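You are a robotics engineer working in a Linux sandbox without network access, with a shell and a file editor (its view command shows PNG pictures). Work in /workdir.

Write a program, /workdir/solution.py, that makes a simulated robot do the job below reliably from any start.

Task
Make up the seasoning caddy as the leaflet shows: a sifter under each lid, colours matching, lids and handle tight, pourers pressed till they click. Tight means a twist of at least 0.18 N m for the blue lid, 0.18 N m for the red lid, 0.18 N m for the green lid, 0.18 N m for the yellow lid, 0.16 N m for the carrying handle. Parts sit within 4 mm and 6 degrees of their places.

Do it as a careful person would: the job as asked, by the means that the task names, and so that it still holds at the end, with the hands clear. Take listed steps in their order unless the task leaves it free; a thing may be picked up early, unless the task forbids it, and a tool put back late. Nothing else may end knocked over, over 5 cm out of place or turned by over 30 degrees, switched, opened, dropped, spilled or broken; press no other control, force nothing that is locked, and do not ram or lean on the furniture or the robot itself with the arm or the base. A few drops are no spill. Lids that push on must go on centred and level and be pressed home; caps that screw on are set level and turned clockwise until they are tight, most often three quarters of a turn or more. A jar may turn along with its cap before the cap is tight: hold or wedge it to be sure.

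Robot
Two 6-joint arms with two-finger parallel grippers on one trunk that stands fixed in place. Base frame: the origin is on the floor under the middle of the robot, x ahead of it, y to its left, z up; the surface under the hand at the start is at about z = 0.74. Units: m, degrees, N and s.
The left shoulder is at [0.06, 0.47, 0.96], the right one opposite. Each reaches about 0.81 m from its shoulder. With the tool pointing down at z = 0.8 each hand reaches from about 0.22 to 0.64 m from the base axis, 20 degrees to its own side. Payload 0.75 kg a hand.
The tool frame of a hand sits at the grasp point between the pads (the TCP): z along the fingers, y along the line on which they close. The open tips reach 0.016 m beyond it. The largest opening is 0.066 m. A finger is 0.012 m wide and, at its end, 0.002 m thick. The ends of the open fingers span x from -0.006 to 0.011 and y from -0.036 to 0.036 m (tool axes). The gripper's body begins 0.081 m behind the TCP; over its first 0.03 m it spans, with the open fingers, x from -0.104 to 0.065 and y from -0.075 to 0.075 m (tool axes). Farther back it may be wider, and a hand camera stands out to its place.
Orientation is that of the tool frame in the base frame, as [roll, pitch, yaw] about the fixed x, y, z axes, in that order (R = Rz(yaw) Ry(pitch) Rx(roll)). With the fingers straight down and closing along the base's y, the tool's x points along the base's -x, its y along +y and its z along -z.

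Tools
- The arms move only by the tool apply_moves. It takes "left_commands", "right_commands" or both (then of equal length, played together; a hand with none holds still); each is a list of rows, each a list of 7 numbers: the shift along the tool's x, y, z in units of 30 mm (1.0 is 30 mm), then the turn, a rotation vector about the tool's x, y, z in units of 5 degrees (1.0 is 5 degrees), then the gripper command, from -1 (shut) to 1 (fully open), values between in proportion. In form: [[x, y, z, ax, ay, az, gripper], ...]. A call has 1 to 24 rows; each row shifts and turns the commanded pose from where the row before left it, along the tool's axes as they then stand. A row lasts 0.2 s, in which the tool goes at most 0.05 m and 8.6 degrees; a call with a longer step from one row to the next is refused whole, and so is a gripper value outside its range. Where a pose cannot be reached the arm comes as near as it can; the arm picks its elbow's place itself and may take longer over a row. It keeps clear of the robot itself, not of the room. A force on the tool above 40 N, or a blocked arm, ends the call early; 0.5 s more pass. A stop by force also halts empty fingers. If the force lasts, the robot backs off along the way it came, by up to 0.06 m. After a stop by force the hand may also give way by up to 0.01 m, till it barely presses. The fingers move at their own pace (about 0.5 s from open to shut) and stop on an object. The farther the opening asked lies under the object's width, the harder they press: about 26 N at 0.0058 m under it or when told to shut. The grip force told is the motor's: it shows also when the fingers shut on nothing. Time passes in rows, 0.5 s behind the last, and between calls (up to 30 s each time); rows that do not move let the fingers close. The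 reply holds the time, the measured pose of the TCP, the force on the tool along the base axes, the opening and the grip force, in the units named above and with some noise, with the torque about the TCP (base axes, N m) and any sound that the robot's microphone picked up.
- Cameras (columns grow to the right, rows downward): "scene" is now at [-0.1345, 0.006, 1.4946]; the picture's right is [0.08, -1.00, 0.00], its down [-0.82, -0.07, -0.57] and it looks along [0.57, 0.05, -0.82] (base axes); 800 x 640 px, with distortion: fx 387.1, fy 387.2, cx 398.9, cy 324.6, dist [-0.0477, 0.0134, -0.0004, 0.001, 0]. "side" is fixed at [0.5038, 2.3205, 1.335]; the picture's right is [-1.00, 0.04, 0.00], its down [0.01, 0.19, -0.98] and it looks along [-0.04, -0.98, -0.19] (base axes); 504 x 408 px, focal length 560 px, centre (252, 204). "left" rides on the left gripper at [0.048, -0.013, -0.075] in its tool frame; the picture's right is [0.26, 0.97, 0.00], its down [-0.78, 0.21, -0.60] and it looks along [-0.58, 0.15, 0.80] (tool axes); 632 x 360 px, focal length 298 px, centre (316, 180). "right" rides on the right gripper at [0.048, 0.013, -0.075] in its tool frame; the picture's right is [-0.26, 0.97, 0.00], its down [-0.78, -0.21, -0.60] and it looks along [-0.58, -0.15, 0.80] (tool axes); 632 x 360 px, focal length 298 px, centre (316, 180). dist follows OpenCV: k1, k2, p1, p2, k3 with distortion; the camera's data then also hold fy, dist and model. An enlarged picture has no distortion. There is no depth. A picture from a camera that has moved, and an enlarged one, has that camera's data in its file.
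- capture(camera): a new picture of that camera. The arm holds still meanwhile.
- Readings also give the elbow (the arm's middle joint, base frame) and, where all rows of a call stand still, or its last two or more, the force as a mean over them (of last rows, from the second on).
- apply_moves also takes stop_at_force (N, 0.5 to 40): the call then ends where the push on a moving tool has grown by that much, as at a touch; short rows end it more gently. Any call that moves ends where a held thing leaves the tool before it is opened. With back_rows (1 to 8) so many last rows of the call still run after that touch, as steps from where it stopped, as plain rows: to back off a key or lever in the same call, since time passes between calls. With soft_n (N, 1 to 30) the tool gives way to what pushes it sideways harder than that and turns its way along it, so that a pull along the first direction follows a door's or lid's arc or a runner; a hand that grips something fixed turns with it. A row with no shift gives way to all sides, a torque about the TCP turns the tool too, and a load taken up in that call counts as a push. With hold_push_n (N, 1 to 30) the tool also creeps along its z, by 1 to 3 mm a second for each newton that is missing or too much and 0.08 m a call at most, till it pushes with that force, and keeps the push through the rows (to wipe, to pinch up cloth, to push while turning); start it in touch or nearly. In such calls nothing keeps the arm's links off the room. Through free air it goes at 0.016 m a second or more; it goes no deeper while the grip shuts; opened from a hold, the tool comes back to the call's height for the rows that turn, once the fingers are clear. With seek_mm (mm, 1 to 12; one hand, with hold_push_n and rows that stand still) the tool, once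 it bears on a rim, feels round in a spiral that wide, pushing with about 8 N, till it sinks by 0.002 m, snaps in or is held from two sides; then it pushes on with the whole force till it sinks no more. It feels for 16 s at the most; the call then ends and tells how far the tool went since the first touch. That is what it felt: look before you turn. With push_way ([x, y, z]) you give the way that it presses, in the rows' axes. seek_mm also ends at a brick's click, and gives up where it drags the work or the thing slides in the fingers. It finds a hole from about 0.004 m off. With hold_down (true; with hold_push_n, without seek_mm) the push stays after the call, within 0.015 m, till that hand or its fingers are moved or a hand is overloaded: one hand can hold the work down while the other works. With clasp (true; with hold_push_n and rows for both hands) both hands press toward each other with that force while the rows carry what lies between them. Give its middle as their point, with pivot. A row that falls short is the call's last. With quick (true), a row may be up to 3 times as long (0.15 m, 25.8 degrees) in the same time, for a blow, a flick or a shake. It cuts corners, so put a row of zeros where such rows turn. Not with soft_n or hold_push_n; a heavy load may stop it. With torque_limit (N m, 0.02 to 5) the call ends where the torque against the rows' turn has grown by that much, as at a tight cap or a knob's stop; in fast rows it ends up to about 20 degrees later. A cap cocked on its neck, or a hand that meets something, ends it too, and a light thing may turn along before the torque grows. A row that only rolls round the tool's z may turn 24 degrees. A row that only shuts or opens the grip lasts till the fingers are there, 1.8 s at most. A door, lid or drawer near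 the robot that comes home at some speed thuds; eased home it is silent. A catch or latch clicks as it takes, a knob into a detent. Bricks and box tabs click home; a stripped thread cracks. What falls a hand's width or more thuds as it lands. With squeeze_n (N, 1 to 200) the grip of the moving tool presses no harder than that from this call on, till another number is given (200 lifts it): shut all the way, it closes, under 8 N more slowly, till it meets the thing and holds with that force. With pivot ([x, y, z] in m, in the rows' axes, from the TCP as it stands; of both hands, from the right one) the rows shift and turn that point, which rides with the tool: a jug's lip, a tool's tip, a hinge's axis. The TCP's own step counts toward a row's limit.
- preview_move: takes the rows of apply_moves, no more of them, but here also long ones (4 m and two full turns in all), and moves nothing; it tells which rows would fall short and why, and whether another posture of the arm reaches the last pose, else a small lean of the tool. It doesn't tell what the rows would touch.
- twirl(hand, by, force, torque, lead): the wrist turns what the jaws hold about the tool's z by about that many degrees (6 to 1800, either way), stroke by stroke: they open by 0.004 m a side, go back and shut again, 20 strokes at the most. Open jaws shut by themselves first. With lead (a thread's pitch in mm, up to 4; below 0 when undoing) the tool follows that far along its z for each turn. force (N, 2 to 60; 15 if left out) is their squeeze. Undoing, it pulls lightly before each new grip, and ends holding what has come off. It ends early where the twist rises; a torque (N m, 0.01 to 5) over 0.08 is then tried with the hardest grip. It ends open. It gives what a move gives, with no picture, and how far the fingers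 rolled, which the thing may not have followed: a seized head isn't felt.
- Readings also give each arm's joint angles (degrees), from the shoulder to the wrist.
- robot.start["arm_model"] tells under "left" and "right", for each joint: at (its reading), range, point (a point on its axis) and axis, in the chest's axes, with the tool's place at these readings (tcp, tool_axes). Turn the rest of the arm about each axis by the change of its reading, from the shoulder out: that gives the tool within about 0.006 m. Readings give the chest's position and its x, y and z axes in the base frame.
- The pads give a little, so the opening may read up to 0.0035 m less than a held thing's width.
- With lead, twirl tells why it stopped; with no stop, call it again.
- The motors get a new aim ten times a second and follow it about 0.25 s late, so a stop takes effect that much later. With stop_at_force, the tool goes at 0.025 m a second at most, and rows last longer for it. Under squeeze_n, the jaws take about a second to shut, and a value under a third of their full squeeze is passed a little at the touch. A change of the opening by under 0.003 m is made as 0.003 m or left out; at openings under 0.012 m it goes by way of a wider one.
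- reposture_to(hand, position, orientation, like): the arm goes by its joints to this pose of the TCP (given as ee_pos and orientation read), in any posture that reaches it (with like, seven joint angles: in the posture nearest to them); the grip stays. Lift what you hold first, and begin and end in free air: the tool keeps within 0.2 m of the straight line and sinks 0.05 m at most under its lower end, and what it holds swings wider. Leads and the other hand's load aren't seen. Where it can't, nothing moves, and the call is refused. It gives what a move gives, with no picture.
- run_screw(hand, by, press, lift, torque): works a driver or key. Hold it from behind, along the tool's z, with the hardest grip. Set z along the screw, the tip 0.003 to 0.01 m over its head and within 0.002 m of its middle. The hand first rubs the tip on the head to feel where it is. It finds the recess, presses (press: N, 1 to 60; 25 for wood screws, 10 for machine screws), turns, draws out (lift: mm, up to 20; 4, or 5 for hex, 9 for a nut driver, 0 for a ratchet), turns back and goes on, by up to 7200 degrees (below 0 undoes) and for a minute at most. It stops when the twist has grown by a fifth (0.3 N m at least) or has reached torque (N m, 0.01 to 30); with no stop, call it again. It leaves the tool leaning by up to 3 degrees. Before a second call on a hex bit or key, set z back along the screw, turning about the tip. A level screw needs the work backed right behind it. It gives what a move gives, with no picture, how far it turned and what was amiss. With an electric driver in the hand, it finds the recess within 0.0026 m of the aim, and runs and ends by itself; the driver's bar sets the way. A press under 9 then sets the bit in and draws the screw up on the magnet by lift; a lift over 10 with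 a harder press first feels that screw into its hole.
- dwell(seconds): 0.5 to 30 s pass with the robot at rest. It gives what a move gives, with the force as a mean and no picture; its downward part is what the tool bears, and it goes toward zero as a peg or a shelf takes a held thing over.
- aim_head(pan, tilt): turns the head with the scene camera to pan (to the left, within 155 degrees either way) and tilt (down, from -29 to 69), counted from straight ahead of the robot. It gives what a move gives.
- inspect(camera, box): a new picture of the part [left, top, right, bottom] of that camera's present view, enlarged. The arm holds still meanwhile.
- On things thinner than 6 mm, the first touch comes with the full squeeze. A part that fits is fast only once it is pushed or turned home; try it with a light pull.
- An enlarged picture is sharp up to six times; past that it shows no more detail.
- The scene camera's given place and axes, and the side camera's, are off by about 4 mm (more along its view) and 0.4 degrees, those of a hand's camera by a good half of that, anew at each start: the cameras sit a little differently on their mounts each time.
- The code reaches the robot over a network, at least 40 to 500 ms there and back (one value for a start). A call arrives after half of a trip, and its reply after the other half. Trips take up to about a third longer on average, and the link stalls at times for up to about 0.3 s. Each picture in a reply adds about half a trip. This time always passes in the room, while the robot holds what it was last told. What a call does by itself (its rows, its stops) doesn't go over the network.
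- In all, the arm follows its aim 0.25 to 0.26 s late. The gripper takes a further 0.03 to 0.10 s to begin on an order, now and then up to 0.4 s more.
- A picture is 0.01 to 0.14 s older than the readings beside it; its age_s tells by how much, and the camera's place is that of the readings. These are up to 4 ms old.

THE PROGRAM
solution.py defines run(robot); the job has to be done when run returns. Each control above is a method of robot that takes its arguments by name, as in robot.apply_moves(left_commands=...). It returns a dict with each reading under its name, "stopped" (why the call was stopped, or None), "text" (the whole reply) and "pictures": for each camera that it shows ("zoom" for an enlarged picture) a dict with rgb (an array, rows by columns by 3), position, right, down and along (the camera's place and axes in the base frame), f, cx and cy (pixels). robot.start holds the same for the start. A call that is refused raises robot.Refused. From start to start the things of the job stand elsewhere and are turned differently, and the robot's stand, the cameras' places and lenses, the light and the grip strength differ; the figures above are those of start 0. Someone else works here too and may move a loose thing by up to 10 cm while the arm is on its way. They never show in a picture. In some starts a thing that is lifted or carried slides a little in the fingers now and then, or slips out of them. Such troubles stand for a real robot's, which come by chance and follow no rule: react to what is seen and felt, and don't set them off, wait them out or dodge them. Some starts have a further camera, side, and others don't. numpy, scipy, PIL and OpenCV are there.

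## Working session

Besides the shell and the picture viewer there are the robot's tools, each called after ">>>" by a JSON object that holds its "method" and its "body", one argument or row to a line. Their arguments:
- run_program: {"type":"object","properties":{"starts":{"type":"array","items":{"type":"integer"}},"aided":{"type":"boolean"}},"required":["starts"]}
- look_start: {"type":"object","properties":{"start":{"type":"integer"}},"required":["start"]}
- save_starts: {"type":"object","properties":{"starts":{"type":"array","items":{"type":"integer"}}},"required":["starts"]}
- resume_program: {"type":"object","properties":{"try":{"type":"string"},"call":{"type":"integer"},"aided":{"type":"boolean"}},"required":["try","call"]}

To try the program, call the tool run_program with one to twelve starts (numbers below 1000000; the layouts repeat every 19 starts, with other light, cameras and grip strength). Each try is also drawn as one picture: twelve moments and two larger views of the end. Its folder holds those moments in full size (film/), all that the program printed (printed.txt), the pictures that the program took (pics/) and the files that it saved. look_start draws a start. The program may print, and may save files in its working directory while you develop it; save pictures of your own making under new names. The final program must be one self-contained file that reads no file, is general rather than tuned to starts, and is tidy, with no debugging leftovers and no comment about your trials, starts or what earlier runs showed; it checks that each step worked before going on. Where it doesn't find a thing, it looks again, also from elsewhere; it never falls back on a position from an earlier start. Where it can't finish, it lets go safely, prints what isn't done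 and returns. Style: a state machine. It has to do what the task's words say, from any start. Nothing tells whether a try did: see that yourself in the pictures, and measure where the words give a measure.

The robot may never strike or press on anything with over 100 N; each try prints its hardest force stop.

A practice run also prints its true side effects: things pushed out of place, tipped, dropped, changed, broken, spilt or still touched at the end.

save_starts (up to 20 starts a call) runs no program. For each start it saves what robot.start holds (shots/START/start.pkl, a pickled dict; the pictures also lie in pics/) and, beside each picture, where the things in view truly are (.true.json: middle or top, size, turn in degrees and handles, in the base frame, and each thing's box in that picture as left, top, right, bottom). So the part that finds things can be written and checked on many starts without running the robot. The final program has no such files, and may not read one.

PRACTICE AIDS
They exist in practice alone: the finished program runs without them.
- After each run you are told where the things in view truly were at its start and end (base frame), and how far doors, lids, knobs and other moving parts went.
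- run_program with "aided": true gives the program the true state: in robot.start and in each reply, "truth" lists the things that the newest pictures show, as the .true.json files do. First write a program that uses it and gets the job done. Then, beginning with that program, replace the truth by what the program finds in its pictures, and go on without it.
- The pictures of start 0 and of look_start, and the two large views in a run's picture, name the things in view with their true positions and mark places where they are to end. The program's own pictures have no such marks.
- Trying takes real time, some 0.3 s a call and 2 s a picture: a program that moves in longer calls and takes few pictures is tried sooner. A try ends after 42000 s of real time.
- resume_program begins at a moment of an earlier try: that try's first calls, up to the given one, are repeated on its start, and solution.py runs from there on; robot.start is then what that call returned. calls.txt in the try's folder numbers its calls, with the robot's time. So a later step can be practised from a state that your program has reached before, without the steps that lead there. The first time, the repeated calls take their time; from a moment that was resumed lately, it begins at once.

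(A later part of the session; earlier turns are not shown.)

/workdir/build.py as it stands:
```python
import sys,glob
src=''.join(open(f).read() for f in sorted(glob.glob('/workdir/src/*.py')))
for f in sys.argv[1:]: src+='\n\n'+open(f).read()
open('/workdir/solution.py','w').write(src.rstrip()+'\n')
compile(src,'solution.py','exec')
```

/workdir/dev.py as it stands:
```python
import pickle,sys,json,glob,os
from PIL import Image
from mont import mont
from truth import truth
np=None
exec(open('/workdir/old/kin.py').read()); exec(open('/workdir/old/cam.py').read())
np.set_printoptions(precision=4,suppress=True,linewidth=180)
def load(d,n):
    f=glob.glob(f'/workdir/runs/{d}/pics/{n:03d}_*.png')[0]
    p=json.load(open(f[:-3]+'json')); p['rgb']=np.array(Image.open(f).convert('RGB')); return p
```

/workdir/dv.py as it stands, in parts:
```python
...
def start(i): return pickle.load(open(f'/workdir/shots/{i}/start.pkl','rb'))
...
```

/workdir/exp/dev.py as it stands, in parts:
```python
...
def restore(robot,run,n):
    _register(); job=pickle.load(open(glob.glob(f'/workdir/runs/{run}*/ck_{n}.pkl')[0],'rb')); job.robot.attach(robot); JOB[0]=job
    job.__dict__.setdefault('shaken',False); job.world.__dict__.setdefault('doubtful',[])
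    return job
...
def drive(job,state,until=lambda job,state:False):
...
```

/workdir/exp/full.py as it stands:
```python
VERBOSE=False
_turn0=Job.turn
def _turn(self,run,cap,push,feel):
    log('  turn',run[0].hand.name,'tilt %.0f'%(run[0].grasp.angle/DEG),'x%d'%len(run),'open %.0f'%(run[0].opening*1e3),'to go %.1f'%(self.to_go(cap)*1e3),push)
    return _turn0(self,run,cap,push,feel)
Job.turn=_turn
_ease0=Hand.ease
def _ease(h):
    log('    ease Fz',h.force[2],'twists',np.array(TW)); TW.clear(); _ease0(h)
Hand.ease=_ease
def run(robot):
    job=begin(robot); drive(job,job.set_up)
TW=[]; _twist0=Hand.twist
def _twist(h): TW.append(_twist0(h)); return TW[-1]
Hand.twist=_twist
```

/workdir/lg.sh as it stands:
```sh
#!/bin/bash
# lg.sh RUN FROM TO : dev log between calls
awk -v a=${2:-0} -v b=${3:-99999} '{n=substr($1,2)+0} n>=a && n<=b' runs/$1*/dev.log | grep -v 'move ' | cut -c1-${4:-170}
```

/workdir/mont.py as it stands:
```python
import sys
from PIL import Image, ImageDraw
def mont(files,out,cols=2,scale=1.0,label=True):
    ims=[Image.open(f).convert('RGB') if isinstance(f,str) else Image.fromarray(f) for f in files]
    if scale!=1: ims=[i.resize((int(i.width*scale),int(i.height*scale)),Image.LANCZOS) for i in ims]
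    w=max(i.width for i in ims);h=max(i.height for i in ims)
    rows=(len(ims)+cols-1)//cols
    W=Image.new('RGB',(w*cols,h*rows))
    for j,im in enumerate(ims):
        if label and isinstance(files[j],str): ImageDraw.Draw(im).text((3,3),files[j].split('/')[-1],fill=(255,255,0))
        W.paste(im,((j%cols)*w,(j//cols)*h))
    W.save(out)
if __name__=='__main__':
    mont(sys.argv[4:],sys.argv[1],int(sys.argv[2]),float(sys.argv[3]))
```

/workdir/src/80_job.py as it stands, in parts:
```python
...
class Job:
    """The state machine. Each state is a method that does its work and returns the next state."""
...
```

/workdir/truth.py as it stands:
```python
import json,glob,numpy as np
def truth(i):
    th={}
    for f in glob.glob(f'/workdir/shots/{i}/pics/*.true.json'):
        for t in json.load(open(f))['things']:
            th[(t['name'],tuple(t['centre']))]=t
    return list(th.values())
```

```bash
cd /workdir && sed -n 75,120p exp/dev.py; ls exp; cat exp/res*.py | head -30; ./lg.sh 065_start8 778 812 150
```

```text
def _follow(r,w,v,*a,pre):
    if pre is True: return w.caddy
    d=(w.caddy.state-pre.state)*[1e3,1e3,1/DEG]
    if not r or np.abs(d).max()>1 or v.size[0]!=632: log('  caddy','hand' if v.size[0]==632 else 'scene',r,d,w.caddy.state*[1e3,1e3,1/DEG])
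    if not r: shot('nocaddy',v.without([*w.parts(),*(a[0] if a else [])]),w.caddy)
LASTVIEW=[None]
_look0=Hand.look
def _look(h): LASTVIEW[0]=_look0(h); return LASTVIEW[0]
Hand.look=_look
def _seated(r,job,st,pre):
    if pre is True: return 0
    part=job.target(); v=LASTVIEW[0]; ok=isinstance(r,Part)
    log('  seated',part,st.hand.name[0]+'%.0f'%(st.grasp.angle/DEG),*(((r.p-part.p)*1e3,r.axis[:2]/DEG,'plain %.2f'%r.plainness(v.without(job.world.before(r,v.p))),true_off(r)) if ok else (r,))); shot('seated',v,r if ok else part)
def _move(r,h,p,*a,pre):
    if pre is True: return 0
    if VERBOSE: log('    move',h.name,'err',(h.pose()[0]-p)*1e3,'F',h.force,('foot z %.1f'%((h.carried().p[2]-TOP+WELL_DEPTH)*1e3)) if h.held else '')
VERBOSE=True
_wrap(Hand,'see_load',_see_load); _wrap(globals(),'refind',_refind); _wrap(globals(),'follow_caddy',_follow); _wrap(Job,'see_seated',_seated); _wrap(Hand,'move',_move)
def _work(r,job,h,pre):
    site=job.steps[0][1]; st=job.world.stack(site)
    if pre is True: return st[0].into(job.world.caddy.p,job.world.caddy.R).p if st else 0
    T=job.robot.last.get('truth') or []; w=job.world; load=h.held and h.carried()
    near=lambda p:[np.array(t['centre']) for t in T if p.kind in t['name'] and norm(t['centre']-p.middle)<.03]
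    msg='stack moved %s'%np.round((st[0].into(w.caddy.p,w.caddy.R).p-pre)[:2]*1e3,1) if st else ''
    cad=[t for t in T if 'caddy' in t['name'] and 'handle' not in t['name']]
    if load and near(load):
        if st and near(st[0]): base=near(st[0])[0]-st[0].middle
        elif cad and not st:
            yaw=w.caddy.yaw+wrap(2*(cad[0]['yaw']*DEG-w.caddy.yaw))/2; base=Caddy(*cad[0]['centre'][:2],yaw).site(site,0)-w.caddy.site(site,0)
        else: base=None
        if base is not None:
            e=(near(load)[0]-load.middle-base)*1e3; R=h.pose()[1]; y=unit(R[:,1]*[1,1,0]); msg+=' REL %s %s %.1f %.1f'%(load.kind,h.name[0],e@np.cross(y,UP),e@y)
    if msg: log('     ',msg)
_wrap(Job,'see_work',_work)
def drive(job,state,until=lambda job,state:False):
    while state and not until(job,state):
        name=state.__name__
        if name in('fetch','place','screw','press','tighten','recover','finish','relay','search'): checkpoint(job,name+' '+job.doing())
        t0=time.process_time()
        try: state=state()
        except (Trouble,job.robot.Refused) as trouble:
            log('TROUBLE',name,job.doing(),trouble); print(f'{job.doing()}: {trouble}'); state=job.recover
    return state
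def begin(robot):
    job=Job(Proxy(robot)); JOB[0]=job; return job
def only(job,*keys): job.steps=[(p,s) for p,s in ASSEMBLY if (p.kind,s) in keys or p.kind in keys]
base.py
dev.py
drops.py
drops2.py
e1.py
e10.py
e11.py
e12.py
e13.py
e14.py
e15.py
e16.py
e2.py
e20.py
e21.py
e22.py
e23.py
e24.py
e3.py
e4.py
e5.py
e6.py
e7.py
e8.py
e9.py
full.py
ins.py
launch.py
prim.py
resume.py
vandal.py
VERBOSE=False
def run(robot):
    job=restore(robot,'039_start7',1541); drive(job,job.fetch)
[779 2038s] checkpoint place sifter on the yellow jar 234MB
[780 2038s] DROP sifter row 5 of 8 foot [485.41  -5.45 847.93]
[783 2042s] LANDED sifter [0.547, 0.029, 0.745] 180
[783 2042s] TROUBLE place sifter on the yellow jar dropped on purpose
[783 2042s] checkpoint recover sifter on the yellow jar 234MB
[784 2044s]     ease Fz 0.4 twists []
[793 2059s]   caddy scene True [ 0. -0.  0.] [381.4   52.42 353.04]
[796 2074s]   seated sifter l20 None
[802 2093s]   seated sifter r20 None
[808 2112s]   seated sifter l-20 None
[808 2112s] TROUBLE check sifter on the yellow jar it does not sit in its seat
[808 2112s] checkpoint recover sifter on the yellow jar 234MB
[809 2114s]     ease Fz -0.4 twists []
```

```bash
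cd /workdir && grep -n "def restore" -B14 -A16 exp/dev.py; for s in 8:808 5:485 3:819 17:830 15:586; do r=${s%:*}; n=${s#*:}; grep "checkpoint search" runs/065_start$r/dev.log | awk -v n=$n '{c=substr($1,2)+0; if(c>n){print; exit}}'; done; sed -n 810,830p runs/065_start8/calls.txt | cut -c1-140
```

```text
13-            odd=[l for l in r['text'].split('\n') if l and not l.startswith(('left','right','t:','chest','head','truth','mean','stops so far'))] if name in('apply_moves','dwell') else []
14-            if odd: log('TEXT',str(odd)[:300])
15-            return r
16-        return call
17-def _register():
18-    m=types.ModuleType(__name__); m.__dict__.update(globals()); sys.modules[__name__]=m
19-_LOG=open('dev.log','a') if 'runs' in os.getcwd() else sys.stdout
20-JOB=[None]
21-def log(*a): print('[%d %.0fs]'%(JOB[0].robot.n,JOB[0].robot.t) if JOB[0] else '',*a,file=_LOG,flush=True)
22-def checkpoint(job,name=''):
23-    _register(); keep=[h.sightings for h in job.hands]
24-    for h in job.hands: h.sightings=[]
25-    wide=job.eye.wide; job.eye.wide=copy.copy(wide or job); job.eye.wide.rgb=job.eye.wide.hidden=job.eye.wide.raw=None; pickle.dump(job,open(f'ck_{job.robot.n}.pkl','wb')); job.eye.wide=wide; log('checkpoint',name,'%dMB'%(__import__('resource').getrusage(0).ru_maxrss//1024))
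26-    for h,k in zip(job.hands,keep): h.sightings=k
27:def restore(robot,run,n):
28-    _register(); job=pickle.load(open(glob.glob(f'/workdir/runs/{run}*/ck_{n}.pkl')[0],'rb')); job.robot.attach(robot); JOB[0]=job
29-    job.__dict__.setdefault('shaken',False); job.world.__dict__.setdefault('doubtful',[])
30-    return job
31-def dump(name,obj):
32-    _register(); pickle.dump(obj,open(name+'.pkl','wb'))
33-def truth_now(job,*names):
34-    T=job.robot.capture(camera='scene').get('truth') or []
35-    for t in T:
36-        if any(n in t['name'] for n in names): log('   truth',t['name'],t['centre'],t['yaw'],t['tilt'])
37-def shot(tag,v,*parts):
38-    im=np.ascontiguousarray(np.clip(v.rgb*(1-.35*v.hidden[...,None]),0,255).astype(np.uint8))
39-    for p in parts:
40-        for g in p.edges(v.p):
41-            for u in v.project(g[0]):
42-                if np.all(np.abs(u)<5000): cv2.circle(im,(int(round(u[0])),int(round(u[1]))),1,(255,0,255),-1)
43-    cv2.putText(im,'%d %s'%(JOB[0].robot.n,tag),(5,20),0,.6,(255,255,0),2)
[819 2128s] checkpoint search sifter on the yellow jar 236MB
[499 1340s] checkpoint search sifter on the red jar 233MB
[858 2325s] checkpoint search sifter on the yellow jar 256MB
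[865 2183s] checkpoint search sifter on the yellow jar 240MB
[622 1467s] checkpoint search sifter on the green jar 249MB
810 2114.8 s apply_moves
811 2115.8 s apply_moves
812 2117.0 s apply_moves
813 2122.8 s apply_moves
814 2125.8 s apply_moves
815 2126.8 s reposture_to
816 2127.8 s reposture_to
817 2128.1 s inspect
818 2128.6 s inspect
819 2129.0 s inspect
820 2140.0 s inspect
821 2140.5 s inspect
822 2141.0 s inspect
823 2176.9 s apply_moves
824 2179.9 s apply_moves
825 2180.2 s capture
826 2186.2 s apply_moves
827 2189.2 s apply_moves
828 2190.2 s reposture_to
829 2190.5 s inspect
830 2191.0 s inspect
```

```bash
cd /workdir && cat > exp/res2.py <<'E'
Job.place=_place0
def run(robot):
    sys.stdout=open(os.devnull,'w')
    t,r,n=min(((2128,'065_start8',819),(1340,'065_start5',499),(2183,'065_start17',865),(1467,'065_start15',622),(2325,'065_start3',858)),key=lambda c:abs(c[0]-robot.start['t']))
    job=restore(robot,r,n); first=job.steps[0]; job.steps=[first]; drive(job,job.search)
E
python3 build.py exp/dev.py exp/full.py exp/drops.py exp/res2.py
```

```text
(no output)
```

>>> {"method": "resume_program", "body": {
  "try": "065_start8",
  "call": 819,
  "aided": true
}}

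```text
start 8: the program ran to its end; ended at 3203 s after 241 calls; force stops 0; side effects: none; picture: runs/066_start8/film.png
truly, at the start (base frame, m): bamboo caddy middle [0.424, -0.03, 0.761], turned -107.0 degrees; salt jar middle [0.4, 0.19, 0.779], turned -7.0 degrees; sifter middle [0.348, -0.251, 0.749], turned -90.0 degrees; chilli jar middle [0.273, 0.366, 0.775], turned -6.0 degrees; sifter middle [0.498, -0.357, 0.749], turned -2.0 degrees; pepper jar middle [0.364, 0.299, 0.779], turned -36.0 degrees; sifter middle [0.337, -0.317, 0.749], turned 134.0 degrees; cumin jar middle [0.436, 0.393, 0.779], turned 39.0 degrees; sifter middle [0.348, -0.449, 0.749], turned -90.0 degrees; soy cruet middle [0.522, 0.25, 0.796], turned 52.0 degrees; vinegar cruet middle [0.528, 0.375, 0.796], turned -90.0 degrees; toothpick holder middle [0.598, 0.374, 0.77], turned -165.0 degrees; blue lid middle [0.469, -0.271, 0.755], turned 62.0 degrees; red lid middle [0.523, -0.435, 0.755], turned -90.0 degrees; green lid middle [0.455, -0.445, 0.755], turned -79.0 degrees; yellow lid middle [0.407, -0.355, 0.755], turned -150.0 degrees
truly, at the end (base frame, m): bamboo caddy middle [0.376, 0.053, 0.761], turned -7.0 degrees; salt jar middle [0.265, 0.029, 0.787], turned -27.0 degrees; sifter middle [0.265, 0.028, 0.821], turned -100.0 degrees; chilli jar middle [0.335, 0.021, 0.787], turned -56.0 degrees; sifter middle [0.547, 0.029, 0.745], turned -131.0 degrees; pepper jar middle [0.408, 0.01, 0.787], turned -86.0 degrees; sifter middle [0.408, 0.01, 0.821], turned 49.0 degrees; cumin jar middle [0.478, 0.003, 0.787], turned -21.0 degrees; sifter middle [0.335, 0.02, 0.821], turned 112.0 degrees; soy cruet middle [0.522, 0.25, 0.796], turned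 52.0 degrees; vinegar cruet middle [0.528, 0.375, 0.796], turned -90.0 degrees; toothpick holder middle [0.598, 0.374, 0.77], turned -165.0 degrees; blue lid middle [0.469, -0.271, 0.755], turned 62.0 degrees; red lid middle [0.523, -0.435, 0.755], turned -90.0 degrees; green lid middle [0.455, -0.445, 0.755], turned -79.0 degrees; yellow lid middle [0.463, -0.363, 0.755], turned -150.0 degrees
```

```bash
cd /workdir; grep -v "checkpoint\|ease" runs/066_start8/dev.log | cut -c1-170 | head -80; ls runs/066_start8 | grep v_ | head -40
```

```text
[822 2128s]   caddy scene True [-0. -0.  0.] [381.4   52.42 353.04]
[826 2175s]   found Part sifter [552.84  27.91 745.02] match 0.70 ev 14 TRUE-est [-5.8  1.1 -0. ] tilt 180/0
[832 2193s]   seated yellow jar l20 [-1.03  0.53 -0.82] [ 0.02 -0.16] plain 0.82 TRUE-est [-4.9  1.1  0.8] tilt 0/0
[832 2193s] RECHECKED yellow jar failures 0
[837 2204s]   caddy scene True [ 0.11  0.28 -0.08] [381.39  52.42 353.04]
[840 2204s]   caddy scene True [ 0.  0. -0.] [381.4   52.43 353.04]
[852 2294s]   found Fallen sifter [667.18 513.63 755.24] match 0.76 ev 28 
[856 2320s]   refind sifter NONE
[856 2320s] TROUBLE relay sifter on the yellow jar the left camera does not see it where it was
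[866 2335s]   caddy scene True [-0. -0.  0.] [381.4   52.42 353.04]
[879 2402s]   found Fallen sifter [680.12 509.53 750.75] match 0.76 ev 27 
[884 2426s]   seated yellow jar l20 [-0.97  0.46 -0.57] [-0.07 -0.05] plain 0.81 TRUE-est [-4.7  1.1  0.6] tilt 0/0
[884 2426s] RECHECKED yellow jar failures 0
[889 2436s]   caddy scene True [0.28 0.14 0.01] [381.4   52.43 353.04]
[891 2454s]   refind sifter NONE
[891 2454s] TROUBLE relay sifter on the yellow jar the left camera does not see it where it was
[901 2469s]   caddy scene True [-0. -0.  0.] [381.4   52.42 353.04]
[904 2469s]   caddy scene True [-0.  0. -0.] [381.4   52.43 353.04]
[908 2524s]   found Part sifter [552.69  28.05 745.02] match 0.70 ev 14 TRUE-est [-5.7  1.  -0. ] tilt 180/0
[914 2542s]   seated yellow jar l20 [-1.18  0.57 -0.08] [-0.23  0.02] plain 0.83 TRUE-est [-4.5  1.   0.1] tilt 0/0
[914 2542s] RECHECKED yellow jar failures 0
[919 2553s]   caddy scene True [ 0.25  0.27 -0.03] [381.4   52.43 353.04]
[922 2553s]   caddy scene True [ 0. -0.  0.] [381.4   52.43 353.04]
[922 2553s]   found Fallen sifter [665.49 512.44 758.  ] match 0.72 ev 22 
[924 2590s]   refind sifter NONE
[924 2590s] TROUBLE relay sifter on the yellow jar the left camera does not see it where it was
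[934 2604s]   caddy scene True [-0. -0. -0.] [381.4   52.43 353.04]
[947 2675s]   found Fallen sifter [716.46 582.63 758.3 ] match 0.81 ev 34 
[952 2698s]   seated yellow jar l20 [-0.97  0.44 -0.47] [-0.05  0.03] plain 0.85 TRUE-est [-4.7  0.8  0.5] tilt 0/0
[952 2698s] RECHECKED yellow jar failures 0
[957 2709s]   caddy scene True [ 0.26 -0.19  0.03] [381.4   52.43 353.04]
[959 2726s]   refind sifter NONE
[959 2726s] TROUBLE relay sifter on the yellow jar the left camera does not see it where it was
[969 2741s]   caddy scene True [ 0. -0.  0.] [381.4   52.43 353.04]
[972 2741s]   caddy scene True [-0. -0.  0.] [381.4   52.42 353.04]
[972 2741s]   found Fallen sifter [ 545.51 -464.93  760.72] match 0.65 ev 14 
[975 2790s]   seated yellow jar r20 [-1.2   0.33 -0.23] [-0.27  0.1 ] plain 0.88 TRUE-est [-4.7  1.4  0.2] tilt 0/0
[975 2790s] RECHECKED yellow jar failures 0
[980 2801s]   caddy scene True [ 0.15  0.76 -0.19] [381.4   52.43 353.04]
[980 2801s]   scene lost sifter [ 0.55 -0.47  0.76]
[983 2801s]   caddy scene True [-0. -0. -0.] [381.4   52.42 353.04]
[987 2855s]   found Part sifter [553.05  27.83 745.03] match 0.71 ev 14 TRUE-est [-6.1  1.2 -0. ] tilt 180/0
[1003 2926s]   found Fallen sifter [681.41 510.74 750.09] match 0.75 ev 26 
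[1007 2955s]   refind sifter NONE
[1007 2955s] TROUBLE relay sifter on the yellow jar the left camera does not see it where it was
[1017 2970s]   caddy scene True [ 0. -0.  0.] [381.4   52.42 353.04]
[1020 2970s]   caddy scene True [-0.  0.  0.] [381.4   52.43 353.04]
[1058 3201s] TROUBLE search sifter on the yellow jar it is nowhere to be seen
[1060 3203s] GAVEUP sifter on the yellow jar
v_0832_seated.jpg
v_0852_found.jpg
v_0856_refind.jpg
v_0879_found.jpg
v_0884_seated.jpg
v_0891_refind.jpg
v_0914_seated.jpg
v_0922_found.jpg
v_0924_refind.jpg
v_0947_found.jpg
v_0952_seated.jpg
v_0959_refind.jpg
v_0972_found.jpg
v_0975_seated.jpg
v_1003_found.jpg
v_1007_refind.jpg
```

```bash
cd /workdir && python3 build.py && python3 lint.py; cp -r src old/src_067; grep -c "" solution.py; grep -n "pickle\|open(\|truth\|dev.log" solution.py; md5sum solution.py; df -h . | tail -1; free -m
```

```text
unused arg edges eye 639
default never used send openings
2576
9896723c7e5e2f78f3ced5f19c809e73  solution.py
/dev/vda        252G   15G   67G  19% /
               total        used        free      shared  buff/cache   available
Mem:            3984         391        3555          13         302        3592
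Swap:              0           0           0
```

>>> {"method": "run_program", "body": {
  "starts": [83,85,86,87,88,89]
}}

```text
start 83: the program ran to its end; ended at 2046 s after 1110 calls; force stops 0; side effects: none; picture: runs/067_start83/film.png
truly, at the start (base frame, m): bamboo caddy middle [0.496, 0.026, 0.761], turned 75.0 degrees; salt jar middle [0.535, 0.276, 0.779], turned -168.0 degrees; sifter middle [0.343, -0.161, 0.745], turned -121.0 degrees; chilli jar middle [0.448, 0.425, 0.779], turned -90.0 degrees; sifter middle [0.422, -0.295, 0.749], turned 136.0 degrees; pepper jar middle [0.457, 0.335, 0.779], turned 171.0 degrees; sifter middle [0.645, -0.308, 0.749], turned -98.0 degrees; cumin jar middle [0.538, 0.425, 0.779], turned -90.0 degrees; sifter middle [0.481, -0.249, 0.749], turned -89.0 degrees; soy cruet middle [0.628, 0.34, 0.796], turned -90.0 degrees; vinegar cruet middle [0.608, 0.418, 0.796], turned -142.0 degrees; toothpick holder middle [0.604, 0.274, 0.774], turned -71.0 degrees; blue lid middle [0.538, -0.215, 0.755], turned -90.0 degrees; red lid middle [0.623, -0.385, 0.755], turned -90.0 degrees; green lid middle [0.525, -0.401, 0.755], turned 106.0 degrees; yellow lid middle [0.56, -0.284, 0.755], turned 12.0 degrees
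truly, at the end (base frame, m): bamboo caddy middle [0.427, 0.079, 0.761], turned 0.0 degrees; salt jar middle [0.319, 0.043, 0.787], turned -108.0 degrees; chilli jar middle [0.391, 0.042, 0.787], turned -84.0 degrees; pepper jar middle [0.463, 0.04, 0.787], turned -91.0 degrees; cumin jar middle [0.535, 0.041, 0.787], turned 75.0 degrees; soy cruet middle [0.318, 0.118, 0.804], turned -150.0 degrees; vinegar cruet middle [0.535, 0.117, 0.804], turned -172.0 degrees; toothpick holder middle [0.476, 0.119, 0.782], turned -91.0 degrees; blue lid middle [0.319, 0.043, 0.818], turned -20.0 degrees; red lid middle [0.391, 0.042, 0.818], turned 5.0 degrees; green lid middle [0.463, 0.04, 0.818], turned 158.0 degrees; yellow lid middle [0.535, 0.041, 0.818], turned -174.0 degrees; black pourer middle [0.318, 0.118, 0.867], turned -139.0 degrees; orange pourer middle [0.535, 0.117, 0.867], turned -139.0 degrees; carrying handle middle [0.415, 0.109, 0.841], turned 173.0 degrees
blue jar: done
red jar: done
green jar: done
yellow jar: done
sifter on the blue jar: done
sifter on the red jar: done
sifter on the green jar: done
sifter on the yellow jar: done
blue lid: done
red lid: done
green lid: done
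yellow lid: done
black cruet: done
orange cruet: done
black pourer: done
orange pourer: done
holder: done
handle: done
The caddy is made up.

start 85: the program ran to its end; ended at 2507 s after 1163 calls; force stops 0; side effects: none; picture: runs/067_start85/film.png
truly, at the start (base frame, m): bamboo caddy middle [0.508, -0.018, 0.761], turned 170.0 degrees; salt jar middle [0.499, 0.193, 0.779], turned 25.0 degrees; sifter middle [0.42, -0.454, 0.749], turned -119.0 degrees; chilli jar middle [0.522, 0.391, 0.779], turned -170.0 degrees; sifter middle [0.444, -0.258, 0.749], turned -105.0 degrees; pepper jar middle [0.369, 0.409, 0.775], turned 174.0 degrees; sifter middle [0.42, -0.376, 0.749], turned 101.0 degrees; cumin jar middle [0.516, 0.309, 0.779], turned 140.0 degrees; sifter middle [0.599, -0.36, 0.749], turned -86.0 degrees; soy cruet middle [0.641, 0.298, 0.796], turned -33.0 degrees; vinegar cruet middle [0.628, 0.375, 0.796], turned -90.0 degrees; toothpick holder middle [0.642, 0.223, 0.774], turned -162.0 degrees; blue lid middle [0.538, -0.265, 0.755], turned -90.0 degrees; red lid middle [0.623, -0.435, 0.755], turned -90.0 degrees; green lid middle [0.538, -0.435, 0.755], turned -90.0 degrees; yellow lid middle [0.538, -0.35, 0.755], turned -90.0 degrees
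truly, at the end (base frame, m): bamboo caddy middle [0.429, 0.067, 0.761], turned -4.0 degrees; salt jar middle [0.319, 0.038, 0.787], turned 125.0 degrees; chilli jar middle [0.389, 0.031, 0.787], turned -87.0 degrees; sifter middle [0.319, 0.038, 0.821], turned 20.0 degrees; pepper jar middle [0.462, 0.025, 0.787], turned 124.0 degrees; cumin jar middle [0.535, 0.021, 0.787], turned -149.0 degrees; soy cruet middle [0.324, 0.113, 0.804], turned -82.0 degrees; vinegar cruet middle [0.539, 0.096, 0.804], turned -120.0 degrees; toothpick holder middle [0.481, 0.103, 0.782], turned 178.0 degrees; blue lid middle [0.319, 0.038, 0.818], turned 12.0 degrees; red lid middle [0.389, 0.031, 0.818], turned 23.0 degrees; green lid middle [0.462, 0.025, 0.818], turned -61.0 degrees; yellow lid middle [0.535, 0.021, 0.818], turned 70.0 degrees; black pourer middle [0.324, 0.113, 0.867], turned 158.0 degrees; orange pourer middle [0.539, 0.096, 0.867], turned -133.0 degrees; carrying handle middle [0.419, 0.098, 0.841], turned 159.0 degrees
blue jar: done
red jar: done
green jar: done
yellow jar: done
sifter on the blue jar: done
sifter on the red jar: done
sifter on the green jar: done
sifter on the yellow jar: done
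blue lid: done
red lid: done
green lid: done
yellow lid: done
black cruet: done
orange cruet: done
black pourer: done
orange pourer: done
holder: done
handle: done
The caddy is made up.

start 86: the program ran to its end; ended at 2350 s after 1157 calls; force stops 0; side effects: none; picture: runs/067_start86/film.png
truly, at the start (base frame, m): bamboo caddy middle [0.447, 0.119, 0.761], turned -13.0 degrees; salt jar middle [0.486, 0.381, 0.779], turned 3.0 degrees; sifter middle [0.495, -0.193, 0.749], turned -44.0 degrees; chilli jar middle [0.404, 0.533, 0.779], turned -4.0 degrees; sifter middle [0.383, -0.105, 0.749], turned 92.0 degrees; pepper jar middle [0.324, 0.528, 0.775], turned -143.0 degrees; sifter middle [0.571, -0.186, 0.749], turned -118.0 degrees; cumin jar middle [0.488, 0.525, 0.779], turned -90.0 degrees; sifter middle [0.422, -0.303, 0.749], turned -174.0 degrees; soy cruet middle [0.578, 0.44, 0.796], turned -90.0 degrees; vinegar cruet middle [0.578, 0.525, 0.796], turned -90.0 degrees; toothpick holder middle [0.571, 0.377, 0.774], turned -2.0 degrees; blue lid middle [0.488, -0.115, 0.755], turned -90.0 degrees; red lid middle [0.6, -0.293, 0.755], turned 164.0 degrees; green lid middle [0.488, -0.285, 0.755], turned -90.0 degrees; yellow lid middle [0.413, -0.233, 0.755], turned -26.0 degrees
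truly, at the end (base frame, m): bamboo caddy middle [0.393, 0.079, 0.761], turned -7.0 degrees; salt jar middle [0.282, 0.056, 0.787], turned 103.0 degrees; sifter middle [0.282, 0.056, 0.821], turned 166.0 degrees; chilli jar middle [0.354, 0.047, 0.787], turned 106.0 degrees; pepper jar middle [0.425, 0.038, 0.787], turned -165.0 degrees; sifter middle [0.425, 0.037, 0.821], turned 33.0 degrees; cumin jar middle [0.496, 0.026, 0.787], turned -101.0 degrees; sifter middle [0.354, 0.047, 0.821], turned -7.0 degrees; soy cruet middle [0.291, 0.13, 0.804], turned -139.0 degrees; vinegar cruet middle [0.506, 0.103, 0.804], turned -140.0 degrees; toothpick holder middle [0.447, 0.113, 0.782], turned -32.0 degrees; blue lid middle [0.282, 0.056, 0.818], turned 121.0 degrees; red lid middle [0.354, 0.047, 0.818], turned -9.0 degrees; green lid middle [0.425, 0.038, 0.818], turned -4.0 degrees; yellow lid middle [0.496, 0.026, 0.818], turned -14.0 degrees; black pourer middle [0.291, 0.13, 0.867], turned -54.0 degrees
blue jar: done
red jar: done
green jar: done
yellow jar: done
sifter on the blue jar: done
sifter on the red jar: done
sifter on the green jar: done
sifter on the yellow jar: done
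blue lid: done
red lid: done
green lid: done
yellow lid: done
black cruet: done
orange cruet: done
black pourer: done
orange pourer: done
holder: done
handle: done
The caddy is made up.

start 87: the program ran to its end; ended at 1919 s after 1108 calls; force stops 0; side effects: none; picture: runs/067_start87/film.png
truly, at the start (base frame, m): bamboo caddy middle [0.43, 0.138, 0.761], turned 77.0 degrees; salt jar middle [0.48, 0.372, 0.779], turned -88.0 degrees; sifter middle [0.401, -0.122, 0.749], turned -88.0 degrees; chilli jar middle [0.385, 0.539, 0.779], turned -88.0 degrees; sifter middle [0.376, -0.186, 0.749], turned 136.0 degrees; pepper jar middle [0.368, 0.436, 0.779], turned 58.0 degrees; sifter middle [0.405, -0.254, 0.749], turned -88.0 degrees; cumin jar middle [0.475, 0.542, 0.779], turned -88.0 degrees; sifter middle [0.407, -0.32, 0.749], turned -88.0 degrees; soy cruet middle [0.543, 0.465, 0.796], turned 123.0 degrees; vinegar cruet middle [0.565, 0.544, 0.796], turned -88.0 degrees; toothpick holder middle [0.588, 0.394, 0.774], turned 122.0 degrees; blue lid middle [0.471, -0.183, 0.755], turned -131.0 degrees; red lid middle [0.592, -0.295, 0.755], turned 83.0 degrees; green lid middle [0.466, -0.268, 0.755], turned 10.0 degrees; yellow lid middle [0.55, -0.209, 0.755], turned 61.0 degrees
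truly, at the end (base frame, m): bamboo caddy middle [0.39, 0.099, 0.761], turned -4.0 degrees; salt jar middle [0.281, 0.069, 0.787], turned -66.0 degrees; chilli jar middle [0.352, 0.063, 0.787], turned -97.0 degrees; pepper jar middle [0.424, 0.057, 0.787], turned 67.0 degrees; cumin jar middle [0.496, 0.055, 0.787], turned -132.0 degrees; soy cruet middle [0.283, 0.145, 0.804], turned 84.0 degrees; vinegar cruet middle [0.499, 0.13, 0.804], turned -138.0 degrees; toothpick holder middle [0.442, 0.135, 0.782], turned 93.0 degrees; blue lid middle [0.281, 0.069, 0.818], turned -10.0 degrees; red lid middle [0.352, 0.063, 0.818], turned -166.0 degrees; green lid middle [0.424, 0.057, 0.818], turned 138.0 degrees; yellow lid middle [0.496, 0.055, 0.818], turned 124.0 degrees; black pourer middle [0.283, 0.145, 0.867], turned -168.0 degrees; orange pourer middle [0.499, 0.13, 0.867], turned -179.0 degrees; carrying handle middle [0.38, 0.13, 0.841], turned 101.0 degrees; parts tray middle [0.477, 0.457, 0.745], turned -88.0 degrees
blue jar: done
red jar: done
green jar: done
yellow jar: done
sifter on the blue jar: done
sifter on the red jar: done
sifter on the green jar: done
sifter on the yellow jar: done
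blue lid: done
red lid: done
green lid: done
yellow lid: done
black cruet: done
orange cruet: done
black pourer: done
orange pourer: done
holder: done
handle: done
The caddy is made up.

start 88: the program ran to its end; ended at 2233 s after 1169 calls; force stops 0; side effects: none; picture: runs/067_start88/film.png
truly, at the start (base frame, m): bamboo caddy middle [0.503, 0.072, 0.761], turned -36.0 degrees; salt jar middle [0.528, 0.29, 0.779], turned -92.0 degrees; sifter middle [0.444, -0.221, 0.749], turned 41.0 degrees; chilli jar middle [0.431, 0.476, 0.779], turned 83.0 degrees; sifter middle [0.635, -0.272, 0.749], turned 149.0 degrees; pepper jar middle [0.44, 0.404, 0.779], turned 0.0 degrees; sifter middle [0.448, -0.283, 0.749], turned -90.0 degrees; cumin jar middle [0.512, 0.464, 0.779], turned -55.0 degrees; sifter middle [0.378, -0.178, 0.745], turned -49.0 degrees; soy cruet middle [0.616, 0.339, 0.796], turned -144.0 degrees; vinegar cruet middle [0.607, 0.451, 0.796], turned -24.0 degrees; toothpick holder middle [0.595, 0.274, 0.774], turned -166.0 degrees; blue lid middle [0.544, -0.222, 0.755], turned 149.0 degrees; red lid middle [0.626, -0.35, 0.755], turned -61.0 degrees; green lid middle [0.425, -0.351, 0.755], turned 70.0 degrees; yellow lid middle [0.513, -0.307, 0.755], turned 129.0 degrees
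truly, at the end (base frame, m): bamboo caddy middle [0.44, 0.086, 0.761], turned -8.0 degrees; salt jar middle [0.327, 0.065, 0.787], turned -37.0 degrees; chilli jar middle [0.399, 0.055, 0.787], turned -124.0 degrees; pepper jar middle [0.471, 0.044, 0.787], turned 68.0 degrees; cumin jar middle [0.542, 0.033, 0.787], turned 109.0 degrees; soy cruet middle [0.339, 0.14, 0.804], turned 174.0 degrees; vinegar cruet middle [0.552, 0.109, 0.804], turned -63.0 degrees; toothpick holder middle [0.496, 0.117, 0.782], turned 175.0 degrees; blue lid middle [0.327, 0.065, 0.818], turned -90.0 degrees; red lid middle [0.399, 0.055, 0.818], turned 80.0 degrees; green lid middle [0.471, 0.044, 0.818], turned -96.0 degrees; yellow lid middle [0.542, 0.033, 0.818], turned -11.0 degrees; black pourer middle [0.339, 0.14, 0.867], turned -147.0 degrees; orange pourer middle [0.552, 0.109, 0.867], turned 102.0 degrees; carrying handle middle [0.432, 0.117, 0.841], turned 42.0 degrees
blue jar: done
red jar: done
green jar: done
yellow jar: the left camera does not see it where it was
yellow jar: done
sifter on the blue jar: done
sifter on the red jar: done
sifter on the green jar: done
sifter on the yellow jar: done
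blue lid: done
red lid: done
green lid: done
yellow lid: done
black cruet: done
orange cruet: done
black pourer: done
orange pourer: done
holder: done
handle: done
The caddy is made up.

start 89: the program ran to its end; ended at 1965 s after 1093 calls; force stops 0; side effects: none; picture: runs/067_start89/film.png
truly, at the start (base frame, m): bamboo caddy middle [0.448, -0.03, 0.761], turned 41.0 degrees; salt jar middle [0.488, 0.205, 0.779], turned -90.0 degrees; sifter middle [0.377, -0.275, 0.749], turned -86.0 degrees; chilli jar middle [0.442, 0.393, 0.779], turned -164.0 degrees; sifter middle [0.414, -0.369, 0.749], turned -72.0 degrees; pepper jar middle [0.413, 0.29, 0.779], turned 165.0 degrees; sifter middle [0.555, -0.37, 0.749], turned -98.0 degrees; cumin jar middle [0.324, 0.278, 0.775], turned -134.0 degrees; sifter middle [0.419, -0.447, 0.749], turned 88.0 degrees; soy cruet middle [0.578, 0.29, 0.796], turned -90.0 degrees; vinegar cruet middle [0.578, 0.375, 0.796], turned -90.0 degrees; toothpick holder middle [0.506, 0.337, 0.774], turned 1.0 degrees; blue lid middle [0.488, -0.265, 0.755], turned -84.0 degrees; red lid middle [0.574, -0.455, 0.755], turned 42.0 degrees; green lid middle [0.48, -0.452, 0.755], turned -86.0 degrees; yellow lid middle [0.49, -0.343, 0.755], turned 91.0 degrees
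truly, at the end (base frame, m): bamboo caddy middle [0.391, 0.055, 0.761], turned -4.0 degrees; salt jar middle [0.281, 0.025, 0.787], turned -26.0 degrees; chilli jar middle [0.353, 0.019, 0.787], turned -142.0 degrees; pepper jar middle [0.424, 0.013, 0.787], turned 19.0 degrees; cumin jar middle [0.497, 0.009, 0.787], turned 69.0 degrees; soy cruet middle [0.285, 0.101, 0.804], turned -129.0 degrees; vinegar cruet middle [0.502, 0.086, 0.804], turned -119.0 degrees; toothpick holder middle [0.444, 0.09, 0.782], turned -29.0 degrees; blue lid middle [0.281, 0.025, 0.818], turned 72.0 degrees; red lid middle [0.353, 0.019, 0.818], turned -137.0 degrees; green lid middle [0.424, 0.013, 0.818], turned -114.0 degrees; yellow lid middle [0.497, 0.009, 0.818], turned 22.0 degrees; black pourer middle [0.285, 0.101, 0.867], turned 85.0 degrees; orange pourer middle [0.502, 0.086, 0.867], turned -139.0 degrees; carrying handle middle [0.381, 0.085, 0.841], turned -66.0 degrees
blue jar: done
red jar: done
green jar: done
yellow jar: done
sifter on the blue jar: done
sifter on the red jar: done
sifter on the green jar: done
sifter on the yellow jar: done
blue lid: done
red lid: done
green lid: done
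yellow lid: done
black cruet: done
orange cruet: done
black pourer: done
orange pourer: done
holder: done
handle: done
The caddy is made up.
```

```bash
cd /workdir; cat lastpics.py; python3 lastpics.py 067; ls runs/067_start86 runs/067_start86/film
```

```text
import sys,glob,os
from PIL import Image
# lastpics.py RUN -> tmp/a.png : the last hand picture of each start
runs=sorted(glob.glob(f'runs/{sys.argv[1]}_*'))
ims=[]
for r in runs:
    fs=sorted([f for f in glob.glob(r+'/pics/*.png') if 'left' in f or 'right' in f],key=lambda f:int(os.path.basename(f).split('_')[0]))
    print(r,fs[-1]); ims.append(Image.open(fs[-1]).convert('RGB').resize((632,360)))
c=3; r=-(-len(ims)//c); S=Image.new('RGB',(632*c,360*r))
for k,i in enumerate(ims): S.paste(i,(632*(k%c),360*(k//c)))
S.save('tmp/a.png')
runs/067_start83 runs/067_start83/pics/1171_left.png
runs/067_start85 runs/067_start85/pics/1225_left.png
runs/067_start86 runs/067_start86/pics/1221_left.png
runs/067_start87 runs/067_start87/pics/1167_left.png
runs/067_start88 runs/067_start88/pics/1229_left.png
runs/067_start89 runs/067_start89/pics/1151_left.png
runs/067_start86:
calls.txt
film
film.png
pics
printed.txt
solution.py

runs/067_start86/film:
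00_0s.png
01_66s.png
02_115s.png
03_210s.png
04_335s.png
05_529s.png
06_849s.png
07_1053s.png
08_1305s.png
09_1608s.png
10_1980s.png
11_2350s.png
```

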